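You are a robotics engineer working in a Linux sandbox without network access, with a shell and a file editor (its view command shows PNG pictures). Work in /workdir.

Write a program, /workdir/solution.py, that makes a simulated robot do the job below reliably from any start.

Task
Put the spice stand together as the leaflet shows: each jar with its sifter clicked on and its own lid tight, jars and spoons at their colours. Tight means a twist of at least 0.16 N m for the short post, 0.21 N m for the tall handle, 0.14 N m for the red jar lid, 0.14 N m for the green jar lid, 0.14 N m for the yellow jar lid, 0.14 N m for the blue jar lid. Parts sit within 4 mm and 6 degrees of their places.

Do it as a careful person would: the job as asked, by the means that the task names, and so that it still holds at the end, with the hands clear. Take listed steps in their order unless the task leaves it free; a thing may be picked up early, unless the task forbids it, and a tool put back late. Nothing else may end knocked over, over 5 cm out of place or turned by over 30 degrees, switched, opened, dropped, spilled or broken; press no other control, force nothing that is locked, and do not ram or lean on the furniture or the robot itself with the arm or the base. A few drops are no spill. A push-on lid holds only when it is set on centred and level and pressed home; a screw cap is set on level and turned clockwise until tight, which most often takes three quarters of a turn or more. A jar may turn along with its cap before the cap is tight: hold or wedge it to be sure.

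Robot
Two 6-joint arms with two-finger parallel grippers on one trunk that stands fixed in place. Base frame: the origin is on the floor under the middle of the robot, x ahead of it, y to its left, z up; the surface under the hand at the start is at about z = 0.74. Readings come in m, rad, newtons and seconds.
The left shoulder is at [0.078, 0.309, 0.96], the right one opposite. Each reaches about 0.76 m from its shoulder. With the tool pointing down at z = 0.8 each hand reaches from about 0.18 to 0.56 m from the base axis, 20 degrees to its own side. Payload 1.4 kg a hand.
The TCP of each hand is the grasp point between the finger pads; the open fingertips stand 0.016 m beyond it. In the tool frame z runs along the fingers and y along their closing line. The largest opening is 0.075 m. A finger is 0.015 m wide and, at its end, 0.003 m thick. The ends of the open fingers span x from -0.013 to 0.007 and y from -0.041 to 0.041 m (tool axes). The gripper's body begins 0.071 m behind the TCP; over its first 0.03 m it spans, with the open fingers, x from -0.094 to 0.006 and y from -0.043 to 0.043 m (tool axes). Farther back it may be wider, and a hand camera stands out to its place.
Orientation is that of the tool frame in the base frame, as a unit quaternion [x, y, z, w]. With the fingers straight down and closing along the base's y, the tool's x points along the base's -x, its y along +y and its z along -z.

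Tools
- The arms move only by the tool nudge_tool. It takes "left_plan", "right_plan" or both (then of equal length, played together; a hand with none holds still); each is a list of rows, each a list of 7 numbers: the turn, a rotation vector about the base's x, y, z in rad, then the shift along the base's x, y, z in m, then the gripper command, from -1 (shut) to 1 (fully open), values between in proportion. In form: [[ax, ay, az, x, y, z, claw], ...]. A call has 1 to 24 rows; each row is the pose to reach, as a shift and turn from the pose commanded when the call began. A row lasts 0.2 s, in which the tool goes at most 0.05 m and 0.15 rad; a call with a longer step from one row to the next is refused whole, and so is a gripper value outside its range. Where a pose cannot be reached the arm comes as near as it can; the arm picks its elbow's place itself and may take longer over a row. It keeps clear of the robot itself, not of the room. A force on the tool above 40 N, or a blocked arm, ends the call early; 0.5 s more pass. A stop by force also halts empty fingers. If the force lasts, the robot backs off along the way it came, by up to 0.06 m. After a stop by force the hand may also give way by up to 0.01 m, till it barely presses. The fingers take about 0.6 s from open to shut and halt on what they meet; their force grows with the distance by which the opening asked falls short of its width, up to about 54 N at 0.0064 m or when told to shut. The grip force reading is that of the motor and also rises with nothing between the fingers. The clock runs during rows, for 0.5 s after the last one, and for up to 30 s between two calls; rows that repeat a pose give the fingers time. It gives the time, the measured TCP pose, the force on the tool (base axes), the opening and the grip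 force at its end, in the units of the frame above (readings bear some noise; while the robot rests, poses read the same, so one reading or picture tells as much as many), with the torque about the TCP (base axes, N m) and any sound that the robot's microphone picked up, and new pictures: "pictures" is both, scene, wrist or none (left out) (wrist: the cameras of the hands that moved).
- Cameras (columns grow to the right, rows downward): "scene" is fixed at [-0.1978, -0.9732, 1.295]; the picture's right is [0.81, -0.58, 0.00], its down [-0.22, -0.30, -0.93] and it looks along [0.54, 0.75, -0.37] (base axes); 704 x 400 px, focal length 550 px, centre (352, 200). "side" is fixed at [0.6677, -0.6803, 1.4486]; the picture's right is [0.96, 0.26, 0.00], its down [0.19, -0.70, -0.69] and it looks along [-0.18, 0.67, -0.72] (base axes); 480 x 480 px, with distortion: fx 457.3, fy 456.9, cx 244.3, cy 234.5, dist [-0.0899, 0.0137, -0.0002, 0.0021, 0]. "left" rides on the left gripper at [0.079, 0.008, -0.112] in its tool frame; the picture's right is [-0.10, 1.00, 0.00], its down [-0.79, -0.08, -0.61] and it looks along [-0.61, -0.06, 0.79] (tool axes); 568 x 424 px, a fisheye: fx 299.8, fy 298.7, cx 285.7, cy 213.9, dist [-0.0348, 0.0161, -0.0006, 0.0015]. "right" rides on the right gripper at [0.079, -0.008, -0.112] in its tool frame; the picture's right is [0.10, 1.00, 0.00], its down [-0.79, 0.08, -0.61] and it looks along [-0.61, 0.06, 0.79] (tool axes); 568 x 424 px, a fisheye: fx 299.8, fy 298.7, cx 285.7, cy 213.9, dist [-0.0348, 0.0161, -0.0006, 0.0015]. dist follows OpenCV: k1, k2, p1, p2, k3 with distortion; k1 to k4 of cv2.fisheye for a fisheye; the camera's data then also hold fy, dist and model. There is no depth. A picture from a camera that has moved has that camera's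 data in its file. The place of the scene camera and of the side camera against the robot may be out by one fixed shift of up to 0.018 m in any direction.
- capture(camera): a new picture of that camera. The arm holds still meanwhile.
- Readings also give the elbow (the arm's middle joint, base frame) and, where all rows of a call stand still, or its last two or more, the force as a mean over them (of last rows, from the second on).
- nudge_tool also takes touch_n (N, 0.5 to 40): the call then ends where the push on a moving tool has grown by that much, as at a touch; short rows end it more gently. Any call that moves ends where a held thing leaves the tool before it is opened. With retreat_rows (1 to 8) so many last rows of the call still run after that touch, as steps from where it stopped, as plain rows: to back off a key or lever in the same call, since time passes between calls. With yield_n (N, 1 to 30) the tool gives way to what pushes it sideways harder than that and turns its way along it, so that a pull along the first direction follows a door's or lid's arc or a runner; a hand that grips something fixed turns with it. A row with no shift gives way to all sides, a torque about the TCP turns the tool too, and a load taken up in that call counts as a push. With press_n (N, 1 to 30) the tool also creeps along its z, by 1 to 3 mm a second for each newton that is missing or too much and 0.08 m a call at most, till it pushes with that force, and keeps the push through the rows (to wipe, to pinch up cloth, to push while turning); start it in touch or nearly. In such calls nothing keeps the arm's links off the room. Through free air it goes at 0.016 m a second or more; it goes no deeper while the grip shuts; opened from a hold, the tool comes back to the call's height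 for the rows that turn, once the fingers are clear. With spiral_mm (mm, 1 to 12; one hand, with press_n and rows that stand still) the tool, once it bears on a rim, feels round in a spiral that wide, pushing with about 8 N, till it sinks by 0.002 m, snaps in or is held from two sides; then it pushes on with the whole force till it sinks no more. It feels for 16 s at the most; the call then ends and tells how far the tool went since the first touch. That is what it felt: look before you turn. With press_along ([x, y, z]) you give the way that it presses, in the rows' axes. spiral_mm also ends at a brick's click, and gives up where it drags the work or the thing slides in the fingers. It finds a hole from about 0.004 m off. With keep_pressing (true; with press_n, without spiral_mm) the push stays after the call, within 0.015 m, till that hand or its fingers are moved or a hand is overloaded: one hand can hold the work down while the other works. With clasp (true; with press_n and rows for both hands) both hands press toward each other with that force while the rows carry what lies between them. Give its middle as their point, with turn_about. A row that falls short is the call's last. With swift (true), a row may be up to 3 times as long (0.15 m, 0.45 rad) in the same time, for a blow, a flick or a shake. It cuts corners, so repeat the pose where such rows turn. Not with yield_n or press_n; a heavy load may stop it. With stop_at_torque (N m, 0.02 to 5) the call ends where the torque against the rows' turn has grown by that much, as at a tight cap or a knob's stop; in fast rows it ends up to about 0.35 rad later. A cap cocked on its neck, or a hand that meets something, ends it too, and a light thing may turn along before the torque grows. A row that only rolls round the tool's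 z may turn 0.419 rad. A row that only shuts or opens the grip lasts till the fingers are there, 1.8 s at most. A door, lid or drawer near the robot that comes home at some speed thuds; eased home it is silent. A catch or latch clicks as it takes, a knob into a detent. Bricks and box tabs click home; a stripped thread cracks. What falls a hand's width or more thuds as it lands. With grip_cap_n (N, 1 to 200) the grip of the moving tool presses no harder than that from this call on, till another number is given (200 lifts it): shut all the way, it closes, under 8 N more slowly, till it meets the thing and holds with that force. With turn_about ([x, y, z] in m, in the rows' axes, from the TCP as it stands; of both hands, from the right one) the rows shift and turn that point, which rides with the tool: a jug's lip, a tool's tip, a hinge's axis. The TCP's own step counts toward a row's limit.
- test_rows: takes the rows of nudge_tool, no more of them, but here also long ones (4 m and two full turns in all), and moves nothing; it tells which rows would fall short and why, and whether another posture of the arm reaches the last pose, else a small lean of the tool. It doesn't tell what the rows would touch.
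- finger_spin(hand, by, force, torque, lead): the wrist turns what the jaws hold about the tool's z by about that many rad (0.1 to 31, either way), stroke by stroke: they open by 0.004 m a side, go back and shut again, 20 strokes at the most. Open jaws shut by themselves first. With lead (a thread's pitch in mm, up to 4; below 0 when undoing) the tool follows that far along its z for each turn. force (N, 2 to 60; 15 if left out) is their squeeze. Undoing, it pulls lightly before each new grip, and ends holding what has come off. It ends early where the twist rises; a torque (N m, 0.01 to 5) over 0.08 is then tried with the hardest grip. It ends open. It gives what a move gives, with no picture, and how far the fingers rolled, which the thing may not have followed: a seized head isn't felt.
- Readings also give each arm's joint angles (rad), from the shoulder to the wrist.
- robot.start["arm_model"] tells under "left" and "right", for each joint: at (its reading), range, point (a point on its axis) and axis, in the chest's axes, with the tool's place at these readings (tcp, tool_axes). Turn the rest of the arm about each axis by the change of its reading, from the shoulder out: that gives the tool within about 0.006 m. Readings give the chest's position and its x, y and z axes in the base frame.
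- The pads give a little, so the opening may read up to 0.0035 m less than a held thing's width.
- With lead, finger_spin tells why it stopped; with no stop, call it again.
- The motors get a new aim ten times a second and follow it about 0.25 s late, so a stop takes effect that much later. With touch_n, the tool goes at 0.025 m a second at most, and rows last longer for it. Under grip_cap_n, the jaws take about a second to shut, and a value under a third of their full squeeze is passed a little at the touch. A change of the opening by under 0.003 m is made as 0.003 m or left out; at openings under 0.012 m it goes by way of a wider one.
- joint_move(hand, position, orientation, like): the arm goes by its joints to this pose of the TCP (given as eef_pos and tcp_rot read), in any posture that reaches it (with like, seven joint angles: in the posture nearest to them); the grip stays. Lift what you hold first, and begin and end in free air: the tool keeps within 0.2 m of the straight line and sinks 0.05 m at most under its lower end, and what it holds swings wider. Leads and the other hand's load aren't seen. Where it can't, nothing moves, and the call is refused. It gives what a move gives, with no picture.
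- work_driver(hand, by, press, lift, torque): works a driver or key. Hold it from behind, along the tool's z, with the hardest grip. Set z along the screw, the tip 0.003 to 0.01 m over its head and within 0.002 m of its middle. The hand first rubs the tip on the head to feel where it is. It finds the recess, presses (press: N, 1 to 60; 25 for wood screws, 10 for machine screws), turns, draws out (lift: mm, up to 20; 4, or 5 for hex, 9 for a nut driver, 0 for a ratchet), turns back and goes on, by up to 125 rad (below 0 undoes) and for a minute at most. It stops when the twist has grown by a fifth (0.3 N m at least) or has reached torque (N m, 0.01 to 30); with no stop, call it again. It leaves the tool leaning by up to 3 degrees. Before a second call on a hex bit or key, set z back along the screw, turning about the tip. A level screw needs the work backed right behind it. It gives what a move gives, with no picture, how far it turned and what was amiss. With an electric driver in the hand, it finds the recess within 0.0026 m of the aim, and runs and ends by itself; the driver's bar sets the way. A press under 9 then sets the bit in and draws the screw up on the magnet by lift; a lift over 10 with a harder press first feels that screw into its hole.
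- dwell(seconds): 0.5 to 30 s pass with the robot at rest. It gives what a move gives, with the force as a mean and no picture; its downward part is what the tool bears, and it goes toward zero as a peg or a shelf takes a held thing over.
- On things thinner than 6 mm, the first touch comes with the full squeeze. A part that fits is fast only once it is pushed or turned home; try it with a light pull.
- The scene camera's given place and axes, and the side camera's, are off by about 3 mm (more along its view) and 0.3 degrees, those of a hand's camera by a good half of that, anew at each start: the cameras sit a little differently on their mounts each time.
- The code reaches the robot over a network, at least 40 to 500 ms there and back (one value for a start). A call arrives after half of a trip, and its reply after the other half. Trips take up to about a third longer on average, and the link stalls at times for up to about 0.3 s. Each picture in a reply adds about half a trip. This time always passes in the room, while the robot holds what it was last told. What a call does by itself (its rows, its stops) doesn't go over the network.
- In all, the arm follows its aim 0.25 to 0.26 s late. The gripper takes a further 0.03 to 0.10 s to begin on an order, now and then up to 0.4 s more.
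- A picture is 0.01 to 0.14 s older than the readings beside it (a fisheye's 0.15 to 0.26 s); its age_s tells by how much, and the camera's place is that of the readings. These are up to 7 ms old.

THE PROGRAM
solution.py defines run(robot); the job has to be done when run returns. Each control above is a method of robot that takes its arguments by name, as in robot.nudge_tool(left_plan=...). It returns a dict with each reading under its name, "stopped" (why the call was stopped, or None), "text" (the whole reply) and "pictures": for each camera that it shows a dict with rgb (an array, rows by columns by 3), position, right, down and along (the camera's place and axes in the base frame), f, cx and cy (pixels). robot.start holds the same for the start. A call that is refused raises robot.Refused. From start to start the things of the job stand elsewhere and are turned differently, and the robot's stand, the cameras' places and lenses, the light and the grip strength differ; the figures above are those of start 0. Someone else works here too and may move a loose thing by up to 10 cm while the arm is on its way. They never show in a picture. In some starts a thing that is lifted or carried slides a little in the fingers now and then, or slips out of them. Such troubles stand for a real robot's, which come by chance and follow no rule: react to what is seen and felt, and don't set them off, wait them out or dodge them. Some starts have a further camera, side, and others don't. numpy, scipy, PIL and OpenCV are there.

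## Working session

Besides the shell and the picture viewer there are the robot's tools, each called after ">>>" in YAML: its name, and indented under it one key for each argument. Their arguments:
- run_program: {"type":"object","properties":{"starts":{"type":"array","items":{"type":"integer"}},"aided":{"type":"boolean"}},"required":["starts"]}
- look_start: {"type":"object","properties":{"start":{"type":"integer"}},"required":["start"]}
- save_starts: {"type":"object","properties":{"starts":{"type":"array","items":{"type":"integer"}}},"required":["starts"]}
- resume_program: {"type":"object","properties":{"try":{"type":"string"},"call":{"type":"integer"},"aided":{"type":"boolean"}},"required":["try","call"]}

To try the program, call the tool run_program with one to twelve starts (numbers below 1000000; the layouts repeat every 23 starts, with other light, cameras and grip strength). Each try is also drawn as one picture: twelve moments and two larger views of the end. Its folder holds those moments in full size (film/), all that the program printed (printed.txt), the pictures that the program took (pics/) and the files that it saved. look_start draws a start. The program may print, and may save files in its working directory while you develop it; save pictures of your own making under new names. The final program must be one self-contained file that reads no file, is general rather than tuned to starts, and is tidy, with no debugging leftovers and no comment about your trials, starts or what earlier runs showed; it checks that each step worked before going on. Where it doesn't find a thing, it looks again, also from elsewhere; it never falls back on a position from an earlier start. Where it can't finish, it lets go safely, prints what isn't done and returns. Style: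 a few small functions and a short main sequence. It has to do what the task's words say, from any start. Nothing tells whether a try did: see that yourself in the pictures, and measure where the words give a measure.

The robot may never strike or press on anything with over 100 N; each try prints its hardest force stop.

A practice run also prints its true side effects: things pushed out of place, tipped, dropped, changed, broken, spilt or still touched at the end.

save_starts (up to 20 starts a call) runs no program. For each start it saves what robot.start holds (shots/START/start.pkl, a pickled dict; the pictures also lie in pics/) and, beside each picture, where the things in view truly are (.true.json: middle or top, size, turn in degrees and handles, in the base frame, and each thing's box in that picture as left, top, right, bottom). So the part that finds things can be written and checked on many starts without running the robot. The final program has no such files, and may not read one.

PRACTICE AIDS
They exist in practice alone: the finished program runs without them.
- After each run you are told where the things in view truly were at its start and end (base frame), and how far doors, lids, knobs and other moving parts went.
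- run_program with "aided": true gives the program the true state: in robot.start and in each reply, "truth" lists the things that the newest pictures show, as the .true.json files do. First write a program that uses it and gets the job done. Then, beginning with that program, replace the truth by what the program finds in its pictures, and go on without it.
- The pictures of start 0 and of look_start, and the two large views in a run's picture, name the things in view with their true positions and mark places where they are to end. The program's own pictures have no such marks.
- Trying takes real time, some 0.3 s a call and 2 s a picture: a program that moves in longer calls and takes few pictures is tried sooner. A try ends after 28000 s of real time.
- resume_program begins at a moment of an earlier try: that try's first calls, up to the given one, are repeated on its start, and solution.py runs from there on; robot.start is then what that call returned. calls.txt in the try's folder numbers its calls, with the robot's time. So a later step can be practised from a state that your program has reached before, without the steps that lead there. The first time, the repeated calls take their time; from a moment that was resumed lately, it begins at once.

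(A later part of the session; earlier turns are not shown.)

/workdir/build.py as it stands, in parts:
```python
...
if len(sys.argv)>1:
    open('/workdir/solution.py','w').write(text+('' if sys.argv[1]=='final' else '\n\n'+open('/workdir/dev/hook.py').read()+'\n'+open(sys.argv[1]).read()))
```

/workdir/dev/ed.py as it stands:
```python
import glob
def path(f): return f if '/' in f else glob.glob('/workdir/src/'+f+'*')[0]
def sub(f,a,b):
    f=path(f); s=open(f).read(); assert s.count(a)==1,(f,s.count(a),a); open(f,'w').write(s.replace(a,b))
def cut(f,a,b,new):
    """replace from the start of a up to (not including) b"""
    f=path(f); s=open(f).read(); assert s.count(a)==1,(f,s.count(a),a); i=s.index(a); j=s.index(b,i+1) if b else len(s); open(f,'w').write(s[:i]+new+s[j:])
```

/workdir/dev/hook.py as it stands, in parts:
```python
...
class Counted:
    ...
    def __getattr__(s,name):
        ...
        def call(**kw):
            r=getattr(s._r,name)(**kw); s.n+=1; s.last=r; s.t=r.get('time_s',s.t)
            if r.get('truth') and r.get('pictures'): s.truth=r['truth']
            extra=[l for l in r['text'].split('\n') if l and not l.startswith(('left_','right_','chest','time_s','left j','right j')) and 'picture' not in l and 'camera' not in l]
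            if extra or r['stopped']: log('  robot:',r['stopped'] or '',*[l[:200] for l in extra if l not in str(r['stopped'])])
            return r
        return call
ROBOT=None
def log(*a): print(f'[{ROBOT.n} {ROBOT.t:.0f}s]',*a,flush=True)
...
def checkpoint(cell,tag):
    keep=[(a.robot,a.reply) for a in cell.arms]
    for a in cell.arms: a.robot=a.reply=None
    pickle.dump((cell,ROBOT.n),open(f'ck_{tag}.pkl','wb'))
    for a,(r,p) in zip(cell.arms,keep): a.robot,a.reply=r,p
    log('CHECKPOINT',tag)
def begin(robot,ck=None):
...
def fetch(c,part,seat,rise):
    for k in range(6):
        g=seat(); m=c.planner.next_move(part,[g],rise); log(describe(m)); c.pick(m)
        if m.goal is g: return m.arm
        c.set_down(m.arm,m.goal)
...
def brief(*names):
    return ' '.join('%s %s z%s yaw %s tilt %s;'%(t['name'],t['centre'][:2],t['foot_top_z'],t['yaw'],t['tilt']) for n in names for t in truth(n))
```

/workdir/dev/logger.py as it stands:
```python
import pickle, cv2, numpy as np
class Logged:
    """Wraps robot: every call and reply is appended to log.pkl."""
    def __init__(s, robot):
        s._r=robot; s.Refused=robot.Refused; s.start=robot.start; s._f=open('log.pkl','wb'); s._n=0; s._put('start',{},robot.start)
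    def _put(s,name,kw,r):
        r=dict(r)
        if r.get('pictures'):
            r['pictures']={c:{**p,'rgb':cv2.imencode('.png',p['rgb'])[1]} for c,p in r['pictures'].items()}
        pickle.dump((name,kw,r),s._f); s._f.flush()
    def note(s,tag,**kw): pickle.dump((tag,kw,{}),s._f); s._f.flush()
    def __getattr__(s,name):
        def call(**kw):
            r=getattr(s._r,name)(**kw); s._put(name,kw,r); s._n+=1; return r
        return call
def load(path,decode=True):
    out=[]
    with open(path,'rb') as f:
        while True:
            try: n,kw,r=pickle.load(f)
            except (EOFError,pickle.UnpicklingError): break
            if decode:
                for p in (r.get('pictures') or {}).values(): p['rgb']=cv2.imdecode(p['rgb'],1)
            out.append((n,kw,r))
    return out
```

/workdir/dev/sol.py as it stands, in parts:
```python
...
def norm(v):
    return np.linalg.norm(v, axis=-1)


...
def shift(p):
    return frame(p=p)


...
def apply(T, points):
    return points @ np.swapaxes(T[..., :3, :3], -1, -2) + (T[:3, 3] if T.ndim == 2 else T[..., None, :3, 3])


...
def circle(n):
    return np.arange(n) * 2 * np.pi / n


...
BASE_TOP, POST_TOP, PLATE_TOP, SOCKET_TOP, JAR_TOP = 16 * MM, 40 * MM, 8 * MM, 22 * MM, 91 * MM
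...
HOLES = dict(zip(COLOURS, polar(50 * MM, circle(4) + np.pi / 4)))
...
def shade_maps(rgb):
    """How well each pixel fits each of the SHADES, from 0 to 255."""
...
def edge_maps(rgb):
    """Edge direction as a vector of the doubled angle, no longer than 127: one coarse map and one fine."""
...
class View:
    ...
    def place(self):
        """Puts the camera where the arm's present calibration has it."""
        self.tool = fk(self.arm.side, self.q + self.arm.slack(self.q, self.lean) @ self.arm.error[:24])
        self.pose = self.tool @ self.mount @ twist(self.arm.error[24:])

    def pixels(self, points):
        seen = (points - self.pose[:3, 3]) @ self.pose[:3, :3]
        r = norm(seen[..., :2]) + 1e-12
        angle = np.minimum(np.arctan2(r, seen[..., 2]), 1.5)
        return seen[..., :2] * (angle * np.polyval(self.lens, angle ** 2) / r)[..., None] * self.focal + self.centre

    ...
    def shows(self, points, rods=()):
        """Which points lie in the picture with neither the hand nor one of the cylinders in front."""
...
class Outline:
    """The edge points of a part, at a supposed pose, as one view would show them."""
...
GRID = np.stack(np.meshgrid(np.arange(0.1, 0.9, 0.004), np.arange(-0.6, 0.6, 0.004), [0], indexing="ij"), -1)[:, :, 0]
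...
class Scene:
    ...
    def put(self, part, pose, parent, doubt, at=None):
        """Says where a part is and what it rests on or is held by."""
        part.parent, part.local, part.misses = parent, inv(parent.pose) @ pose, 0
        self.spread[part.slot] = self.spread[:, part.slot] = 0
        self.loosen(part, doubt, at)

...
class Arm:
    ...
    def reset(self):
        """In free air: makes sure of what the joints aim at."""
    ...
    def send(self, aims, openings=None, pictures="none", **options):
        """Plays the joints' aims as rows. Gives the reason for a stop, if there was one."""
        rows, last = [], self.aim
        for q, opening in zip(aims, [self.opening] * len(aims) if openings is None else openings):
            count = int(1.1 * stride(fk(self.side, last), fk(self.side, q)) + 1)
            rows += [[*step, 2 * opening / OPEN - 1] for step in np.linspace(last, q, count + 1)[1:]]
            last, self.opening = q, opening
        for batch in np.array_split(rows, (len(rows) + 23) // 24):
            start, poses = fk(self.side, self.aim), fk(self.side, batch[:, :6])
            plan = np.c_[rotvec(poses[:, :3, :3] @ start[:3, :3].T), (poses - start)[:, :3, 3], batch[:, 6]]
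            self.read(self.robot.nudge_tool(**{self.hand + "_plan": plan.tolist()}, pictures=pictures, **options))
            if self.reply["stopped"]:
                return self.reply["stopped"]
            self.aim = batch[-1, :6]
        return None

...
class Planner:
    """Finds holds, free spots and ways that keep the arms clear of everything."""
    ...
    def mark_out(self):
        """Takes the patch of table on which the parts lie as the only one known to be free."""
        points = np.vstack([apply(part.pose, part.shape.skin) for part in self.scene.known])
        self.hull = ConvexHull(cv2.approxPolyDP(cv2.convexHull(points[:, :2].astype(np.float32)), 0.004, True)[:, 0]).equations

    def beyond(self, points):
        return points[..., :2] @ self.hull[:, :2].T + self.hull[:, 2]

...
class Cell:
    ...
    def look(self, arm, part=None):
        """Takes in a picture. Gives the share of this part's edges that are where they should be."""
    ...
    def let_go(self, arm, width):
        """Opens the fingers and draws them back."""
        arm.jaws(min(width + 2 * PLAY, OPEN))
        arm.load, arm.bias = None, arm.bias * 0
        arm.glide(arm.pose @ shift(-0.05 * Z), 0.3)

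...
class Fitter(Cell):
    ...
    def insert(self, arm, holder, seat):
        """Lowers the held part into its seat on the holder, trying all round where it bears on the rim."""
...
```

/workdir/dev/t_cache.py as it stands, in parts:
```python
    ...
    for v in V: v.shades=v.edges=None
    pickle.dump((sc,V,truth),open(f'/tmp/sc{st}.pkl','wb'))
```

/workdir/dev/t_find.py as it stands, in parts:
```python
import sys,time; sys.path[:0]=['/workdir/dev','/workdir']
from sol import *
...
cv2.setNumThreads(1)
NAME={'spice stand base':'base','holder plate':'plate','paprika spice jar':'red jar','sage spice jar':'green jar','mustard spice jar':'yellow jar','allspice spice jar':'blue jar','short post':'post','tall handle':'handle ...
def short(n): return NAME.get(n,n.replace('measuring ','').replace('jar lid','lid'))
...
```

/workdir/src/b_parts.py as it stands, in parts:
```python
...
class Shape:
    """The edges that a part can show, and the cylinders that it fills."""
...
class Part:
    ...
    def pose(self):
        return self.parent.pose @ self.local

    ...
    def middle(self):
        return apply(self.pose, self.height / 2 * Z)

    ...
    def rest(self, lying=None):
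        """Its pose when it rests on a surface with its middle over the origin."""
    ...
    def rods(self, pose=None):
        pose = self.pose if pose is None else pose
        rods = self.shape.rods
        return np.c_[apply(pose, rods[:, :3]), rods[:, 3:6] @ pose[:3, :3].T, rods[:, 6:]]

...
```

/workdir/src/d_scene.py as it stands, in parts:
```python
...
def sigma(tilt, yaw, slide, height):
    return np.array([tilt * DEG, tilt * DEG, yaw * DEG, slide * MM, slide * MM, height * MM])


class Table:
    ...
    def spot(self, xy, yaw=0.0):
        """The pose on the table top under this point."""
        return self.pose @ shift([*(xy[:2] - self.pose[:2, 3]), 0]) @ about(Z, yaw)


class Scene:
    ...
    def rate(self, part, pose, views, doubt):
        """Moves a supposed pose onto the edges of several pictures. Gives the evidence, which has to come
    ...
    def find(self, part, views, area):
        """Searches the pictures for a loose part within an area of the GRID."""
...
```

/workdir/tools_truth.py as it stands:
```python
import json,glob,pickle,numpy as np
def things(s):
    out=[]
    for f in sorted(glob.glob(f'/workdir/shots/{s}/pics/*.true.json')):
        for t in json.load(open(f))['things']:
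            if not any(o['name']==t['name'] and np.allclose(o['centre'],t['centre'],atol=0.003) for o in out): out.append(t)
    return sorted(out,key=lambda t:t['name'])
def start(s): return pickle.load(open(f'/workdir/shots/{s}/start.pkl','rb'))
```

View /workdir/pics/sheet.jpg

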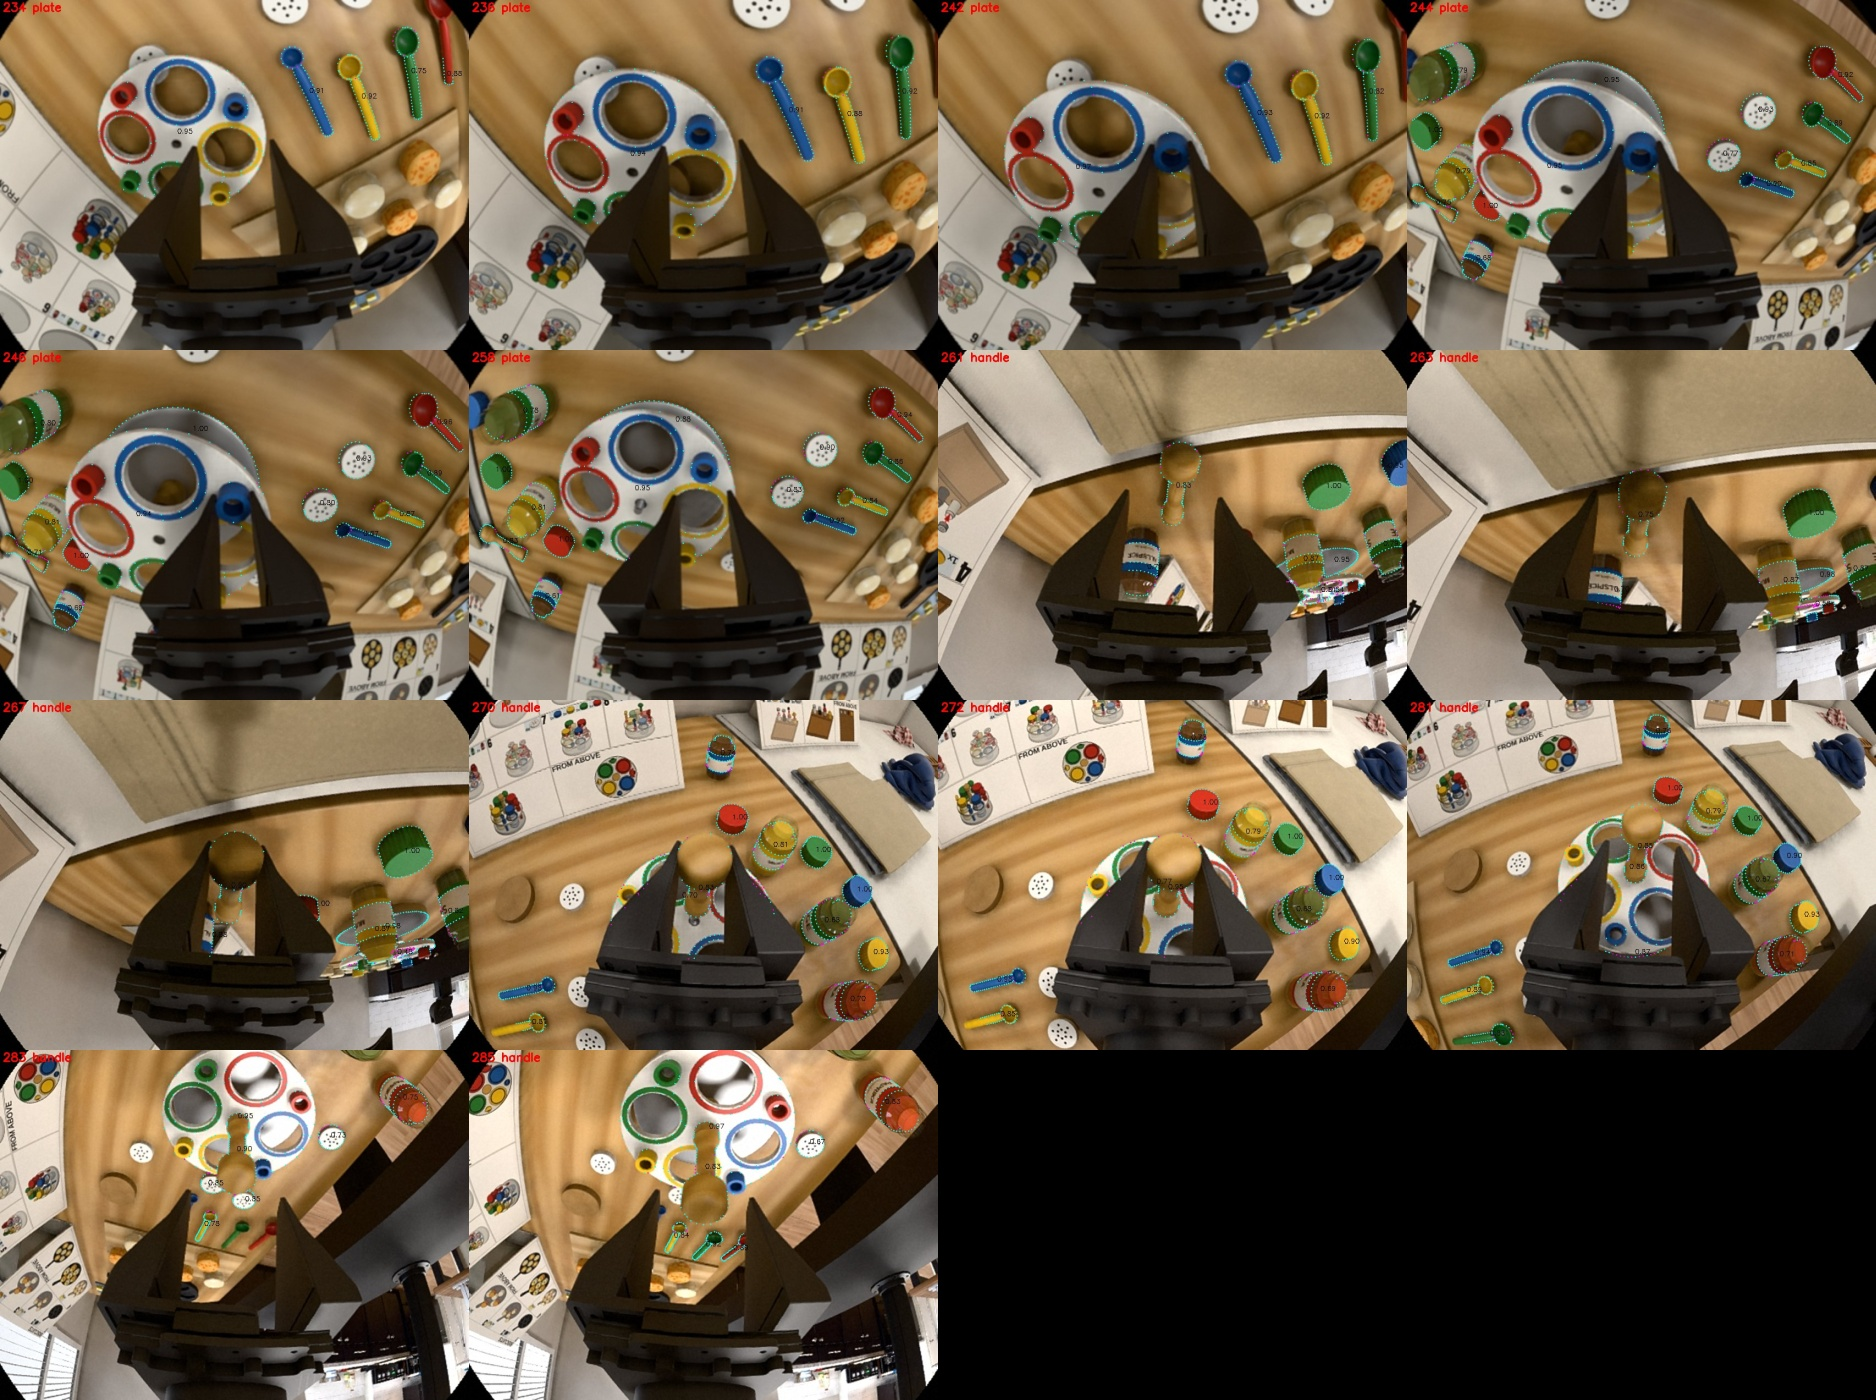

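```bash
cd /workdir && python3 - <<'E' && python3 build.py && echo ok
import sys; sys.path.insert(0,'dev')
from ed import *
sub('e_','''            if self.reply["stopped"]:
                return''','''            if self.reply["stopped"]:
                self.aim = self.q
                return''')
sub('dev/hook.py','''            r=getattr(s._r,name)(**kw);''','''            t0=time.time(); r=getattr(s._r,name)(**kw); CLOCK['pic' if r.get('pictures') else 'move']+=time.time()-t0;''')
sub('dev/hook.py','ROBOT=None','''ROBOT=None; CLOCK={'pic':0,'move':0}; T0=time.time()
def clock(): return 'real %.0f cpu %.0f pics %.0f moves %.0f'%(time.time()-T0,time.process_time(),CLOCK['pic'],CLOCK['move'])''')
sub('dev/hook.py',"log('CHECKPOINT',tag)","log('CHECKPOINT',tag,clock())")
E
cat > solution.py <<'E'
import sys; sys.path.insert(0,'/workdir/dev')
from hook import *
import hook
def run(robot):
    c=begin(robot,'021_start22/ck_handle_on'); sc=c.scene; hook.ROBOT.n=364; arm=c.arms[1]; arm.aim=arm.q
    sc.put(sc.handle,sc.post.pose@shift(.048*Z),sc.post,sigma(.1,0,.2,1)); sc.handle.done=True
    c.let_go(arm,.03); arm.reset(); c.look(arm,sc.handle); log(sc.handle.local[:3,3]*1e3,brief('handle'))
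    for jar in sc.jars:
        seat=shift(HOLES[jar.colour]-POST_TOP*Z)
        arm=fetch(c,jar,lambda:sc.plate.pose@seat,.063)
        log(c.insert(arm,sc.plate,seat),(jar.local-seat)[:3,3]*1e3,brief('spice jar')); jar.done=True
    checkpoint(c,'jars')
    s=sc.sifters[0]; jar=sc.jars[2]; seat=shift(.085*Z)
    arm=fetch(c,s,lambda:jar.pose@seat,.025)
    log(c.insert(arm,jar,seat),s.local[:3,3]*1e3,brief('sifter'))
    checkpoint(c,'sifter')
E
```

```text
ok
```

>>> resume_program:
  try: "021_start22"
  call: 364
  aided: true

```text
start 22: the program crashed; ended at 869 s after 9 calls; force stops 0; side effects: none; picture: runs/022_start22/film.png
truly, at the start (base frame, m): spice stand base middle [0.375, -0.095, 0.754], turned -93.0 degrees; holder plate middle [0.507, 0.104, 0.763], turned -90.0 degrees; paprika spice jar middle [0.212, -0.213, 0.785], turned -95.0 degrees; red measuring spoon middle [0.217, 0.148, 0.746], turned 176.0 degrees; sage spice jar middle [0.311, -0.237, 0.785], turned 127.0 degrees; green measuring spoon middle [0.274, 0.172, 0.746], turned 176.0 degrees; mustard spice jar middle [0.427, -0.233, 0.785], turned -91.0 degrees; yellow measuring spoon middle [0.338, 0.17, 0.745], turned 180.0 degrees; allspice spice jar middle [0.627, -0.26, 0.785], turned 142.0 degrees; blue measuring spoon middle [0.381, 0.137, 0.745], turned 177.0 degrees; short post middle [0.236, 0.044, 0.753], turned -91.0 degrees; tall handle middle [0.551, -0.352, 0.753], turned -21.0 degrees; white sifter middle [0.236, -0.101, 0.744], turned -105.0 degrees; red jar lid middle [0.511, -0.224, 0.75], turned 113.0 degrees; white sifter middle [0.297, 0.07, 0.744], turned 21.0 degrees; green jar lid middle [0.408, -0.321, 0.75], turned 84.0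 degrees
truly, at the end (base frame, m): spice stand base middle [0.375, -0.095, 0.754], turned -93.0 degrees; holder plate middle [0.505, 0.104, 0.763], turned -89.0 degrees; paprika spice jar middle [0.212, -0.213, 0.785], turned -95.0 degrees; red measuring spoon middle [0.217, 0.148, 0.746], turned 176.0 degrees; sage spice jar middle [0.36, -0.283, 0.785], turned 117.0 degrees; green measuring spoon middle [0.274, 0.172, 0.746], turned 176.0 degrees; mustard spice jar middle [0.427, -0.233, 0.785], turned -91.0 degrees; yellow measuring spoon middle [0.338, 0.17, 0.745], turned 180.0 degrees; allspice spice jar middle [0.627, -0.26, 0.785], turned 142.0 degrees; blue measuring spoon middle [0.381, 0.137, 0.745], turned 177.0 degrees; short post middle [0.375, -0.095, 0.786], turned 166.0 degrees; tall handle middle [0.34, -0.088, 0.847], turned 105.0 degrees; white sifter middle [0.236, -0.101, 0.744], turned -105.0 degrees; red jar lid middle [0.511, -0.224, 0.75], turned 113.0 degrees; white sifter middle [0.297, 0.07, 0.744], turned 21.0 degrees; green jar lid middle [0.408, -0.321, 0.75], turned 84.0 degrees
[368 859s]   look handle 0.17 moved [-0.  -0.1 -0.2] 0.0deg low: plate 0.05
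[368 859s] [-0. -0. 48.] tall handle [0.34, -0.088] z[0.798, 0.896] yaw 105.0 tilt 46;
[368 859s] r green jar h64 tilt-0 pitch1 incl0 -> up [0.41, -0.09]
[370 864s]   look green jar 0.06 moved [ 0.   0.1 -0.3] 0.0deg low: plate 0.01 handle 0.17
[372 867s]   look green jar 0.05 moved [0.  0.  0.1] 0.0deg low: plate 0.03 green lid 0.34
Traceback (most recent call last):
  File "solution.py", line 10, in run
    arm=fetch(c,jar,lambda:sc.plate.pose@seat,.063)
  File "/workdir/dev/hook.py", line 67, in fetch
    g=seat(); m=c.planner.next_move(part,[g],rise); log(describe(m)); c.pick(m)
                                                                      ~~~~~~^^^
  File "/workdir/dev/sol.py", line 1230, in pick
    self.reach_for(arm, part, move.tool, width)
    ~~~~~~~~~~~~~~^^^^^^^^^^^^^^^^^^^^^^^^^^^^^
  File "/workdir/dev/sol.py", line 1212, in reach_for
    raise Trouble(f"the {part.name} is not where it was")
sol.Trouble: the green jar is not where it was
```

View /workdir/runs/022_start22/film.png

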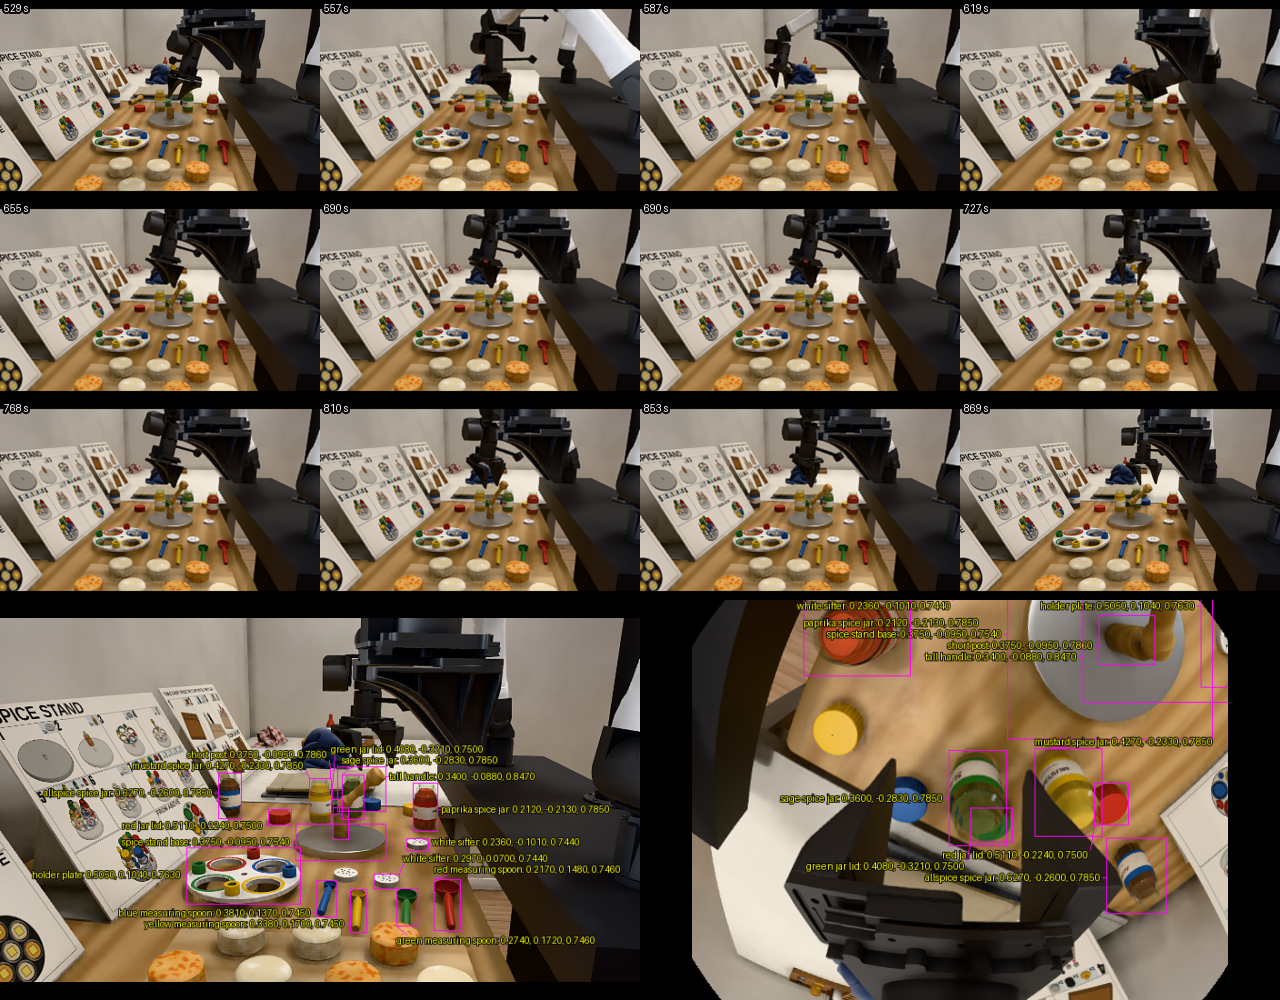

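```bash
cd /workdir && wc -l runs/02[012]_start22/calls.txt; sed -n '228,262p' runs/021_start22/calls.txt | cut -c1-150; echo; sed -n '228,262p' runs/022_start22/calls.txt | cut -c1-150
```

```text
  236 runs/020_start22/calls.txt
  364 runs/021_start22/calls.txt
  373 runs/022_start22/calls.txt
  973 total
228 521.5 s nudge_tool
229 525.2 s nudge_tool
230 528.6 s nudge_tool
231 529.6 s nudge_tool
232 535.6 s nudge_tool
233 538.6 s nudge_tool
234 539.6 s nudge_tool
235 541.5 s nudge_tool
236 542.6 s nudge_tool
237 544.2 s nudge_tool
238 545.5 s nudge_tool
239 546.7 s nudge_tool
240 548.7 s nudge_tool
241 550.5 s nudge_tool
242 551.5 s nudge_tool
243 555.4 s nudge_tool
244 556.4 s nudge_tool
245 558.0 s nudge_tool
246 559.0 s nudge_tool
247 560.6 s nudge_tool
248 561.8 s nudge_tool
249 563.0 s nudge_tool
250 564.2 s nudge_tool
251 565.5 s nudge_tool
252 566.7 s nudge_tool
253 569.1 s nudge_tool
254 571.7 s nudge_tool
255 572.9 s nudge_tool
256 574.5 s nudge_tool
257 576.8 s nudge_tool
258 577.8 s nudge_tool
259 583.0 s nudge_tool
260 586.8 s nudge_tool
261 587.8 s nudge_tool
262 589.7 s nudge_tool

228 521.5 s nudge_tool
229 525.2 s nudge_tool
230 528.6 s nudge_tool
231 529.6 s nudge_tool
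232 535.6 s nudge_tool
233 538.6 s nudge_tool
234 539.6 s nudge_tool
235 541.5 s nudge_tool
236 542.6 s nudge_tool
237 544.2 s nudge_tool
238 545.5 s nudge_tool
239 546.7 s nudge_tool
240 548.7 s nudge_tool
241 551.0 s nudge_tool
242 552.0 s nudge_tool
243 555.9 s nudge_tool
244 556.9 s nudge_tool
245 558.5 s nudge_tool
246 559.5 s nudge_tool
247 561.1 s nudge_tool
248 562.3 s nudge_tool
249 563.5 s nudge_tool
250 564.7 s nudge_tool
251 565.9 s nudge_tool
252 567.3 s nudge_tool
253 569.7 s nudge_tool
254 572.3 s nudge_tool
255 573.5 s nudge_tool
256 575.1 s nudge_tool
257 577.3 s nudge_tool
258 578.3 s nudge_tool
259 583.6 s nudge_tool
260 587.4 s nudge_tool
261 588.4 s nudge_tool
262 590.3 s nudge_tool
```

```bash
cd /workdir
cat > dev/t_wood2.py <<'E'
from t_find import *
import pickle
tiles=[]
for st in map(int,sys.argv[2:]):
    sc,V,truth=pickle.load(open(f'/tmp/sc{st}.pkl','rb')); pl=Planner(sc)
    for p in sc.all: p.shape=Shape(p.kind,p.colour)
    pl.mark_out()
    for v in V: v.shades,v.edges=shade_maps(v.rgb),edge_maps(v.rgb); v.place()
    out=[]
    for p in (sc.handle,sc.post):
        t0=time.time(); e=sc.find(p,V,pl.beyond(GRID).max(-1)<.13); c,yaw=truth[p.kind]
        alt=max([f[0] for f in sc.found if norm(apply(f[1],p.height/2*Z)-p.middle)>.02]+[0])
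        tr=max((sc.rate(p,sc.table.spot(c,np.radians(yaw)+a)@p.rest(),sorted([v for v in V if v.shows(np.r_[c,.77][None],sc.rods(but=p))[0]],key=lambda v:norm(v.pose[:2,3]-c))[:5],sigma(0,2,2,0)) for a in (0,np.pi)),key=lambda f:f[0])
        ang=np.degrees(np.arccos(np.clip(tr[1][:3,2]@p.pose[:3,2],-1,1)))
        out.append('%s ev %.2f alt %.2f true %.2f off %.0f ang %.0f (%.1fs)'%(p.kind,e,alt,tr[0],norm(p.middle[:2]-c)*1e3,ang,time.time()-t0))
        if p is sc.post and (norm(p.middle[:2]-c)>.005 or ang>10):
            for pose in (p.pose,tr[1]):
                m=apply(pose,.03*Z)
                for v in sorted([v for v in V if v.shows(m[None]+.015*Z,sc.rods(but=p))[0]],key=lambda v:norm(v.pose[:3,3]-m))[:3]:
                    u=v.pixels(m); im=cv2.warpAffine(v.rgb[...,::-1],np.array([[3,0,150-3*u[0]],[0,3,150-3*u[1]]]),(300,300),flags=cv2.INTER_CUBIC)
                    for w in Outline(v,p,pose,sc.rods(but=p),30).pixels: cv2.circle(im,tuple(((w-u)*3+150).astype(int).tolist()),1,(255,255,0),-1)
                    tiles.append(cv2.putText(im,str(st),(5,20),0,.7,(0,0,255),2))
                tiles+=[tiles[0]*0]*(-len(tiles)%3)
    print(st,*out,sep=' | ',flush=True)
if tiles: cv2.imwrite(f'/workdir/pics/{sys.argv[1]}.jpg',np.vstack([np.hstack(tiles[i:i+6]) for i in range(0,len(tiles),6)]))
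E
rm -f pics/a.jpg pics/b.jpg; (python3 dev/t_wood2.py a 0 2 3 4 5 11 > /tmp/a.txt 2>&1 &  python3 dev/t_wood2.py b 12 14 16 20 21 22 >/tmp/b.txt 2>&1; wait); cat /tmp/a.txt /tmp/b.txt; ls pics/[ab].jpg
```

```text
0 | handle ev 0.50 alt 0.00 true 0.47 off 4 ang 3 (1.3s) | post ev 0.39 alt 0.38 true 0.42 off 5 ang 5 (1.5s)
2 | handle ev 0.40 alt 0.00 true 0.42 off 13 ang 167 (1.4s) | post ev 0.37 alt 0.00 true 0.40 off 5 ang 1 (1.5s)
3 | handle ev 0.39 alt 0.39 true 0.39 off 234 ang 104 (1.5s) | post ev 0.42 alt 0.37 true 0.42 off 0 ang 2 (1.5s)
4 | handle ev 0.52 alt 0.00 true 0.48 off 0 ang 2 (1.4s) | post ev 0.45 alt 0.44 true 0.43 off 1 ang 2 (1.5s)
5 | handle ev 0.59 alt 0.00 true 0.52 off 1 ang 1 (1.5s) | post ev 0.46 alt 0.42 true 0.44 off 1 ang 0 (1.5s)
11 | handle ev 0.64 alt 0.00 true 0.64 off 1 ang 1 (1.3s) | post ev 0.46 alt 0.31 true 0.47 off 1 ang 0 (1.4s)
12 | handle ev 0.48 alt 0.00 true 0.46 off 2 ang 3 (1.3s) | post ev 0.38 alt 0.36 true 0.40 off 1 ang 1 (1.5s)
14 | handle ev 0.64 alt 0.00 true 0.52 off 2 ang 3 (1.4s) | post ev 0.41 alt 0.29 true 0.41 off 2 ang 1 (1.4s)
16 | handle ev 0.43 alt 0.00 true 0.36 off 4 ang 7 (1.4s) | post ev 0.45 alt 0.27 true 0.45 off 1 ang 2 (1.5s)
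20 | handle ev 0.49 alt 0.00 true 0.43 off 1 ang 2 (1.4s) | post ev 0.32 alt 0.31 true 0.37 off 3 ang 17 (1.5s)
21 | handle ev 0.43 alt 0.00 true 0.35 off 1 ang 3 (1.4s) | post ev 0.57 alt 0.00 true 0.57 off 2 ang 0 (1.6s)
22 | handle ev 0.54 alt 0.00 true 0.57 off 6 ang 1 (1.4s) | post ev 0.55 alt 0.00 true 0.58 off 5 ang 2 (1.5s)
pics/a.jpg
pics/b.jpg
```

```bash
cd /workdir && python3 - <<'E'
import sys; sys.path.insert(0,'dev')
from ed import *
sub('dev/t_wood2.py','''        if p is sc.post and (norm(p.middle[:2]-c)>.005 or ang>10):
            for pose in (p.pose,tr[1]):
                m=apply(pose,.03*Z)''','''        wrong=[f for f in sc.found if norm(apply(f[1],p.height/2*Z)[:2]-c)>.02 or f[1][:3,2]@tr[1][:3,2]<.9]
        if wrong and wrong[0][0]>.85*tr[0]:
            for pose in (wrong[0][1],tr[1]):
                m=apply(pose,p.height/2*Z)''')
sub('dev/t_wood2.py','[3,0,150-3*u[0]],[0,3,150-3*u[1]]]),(300,300)','[2.5,0,150-2.5*u[0]],[0,2.5,110-2.5*u[1]]]),(300,220)')
sub('dev/t_wood2.py','(w-u)*3+150','(w-u)*2.5+[150,110]')
E
python3 dev/t_wood2.py a 0 2 3 4 5 12 20 >/dev/null
```

```text
(no output)
```

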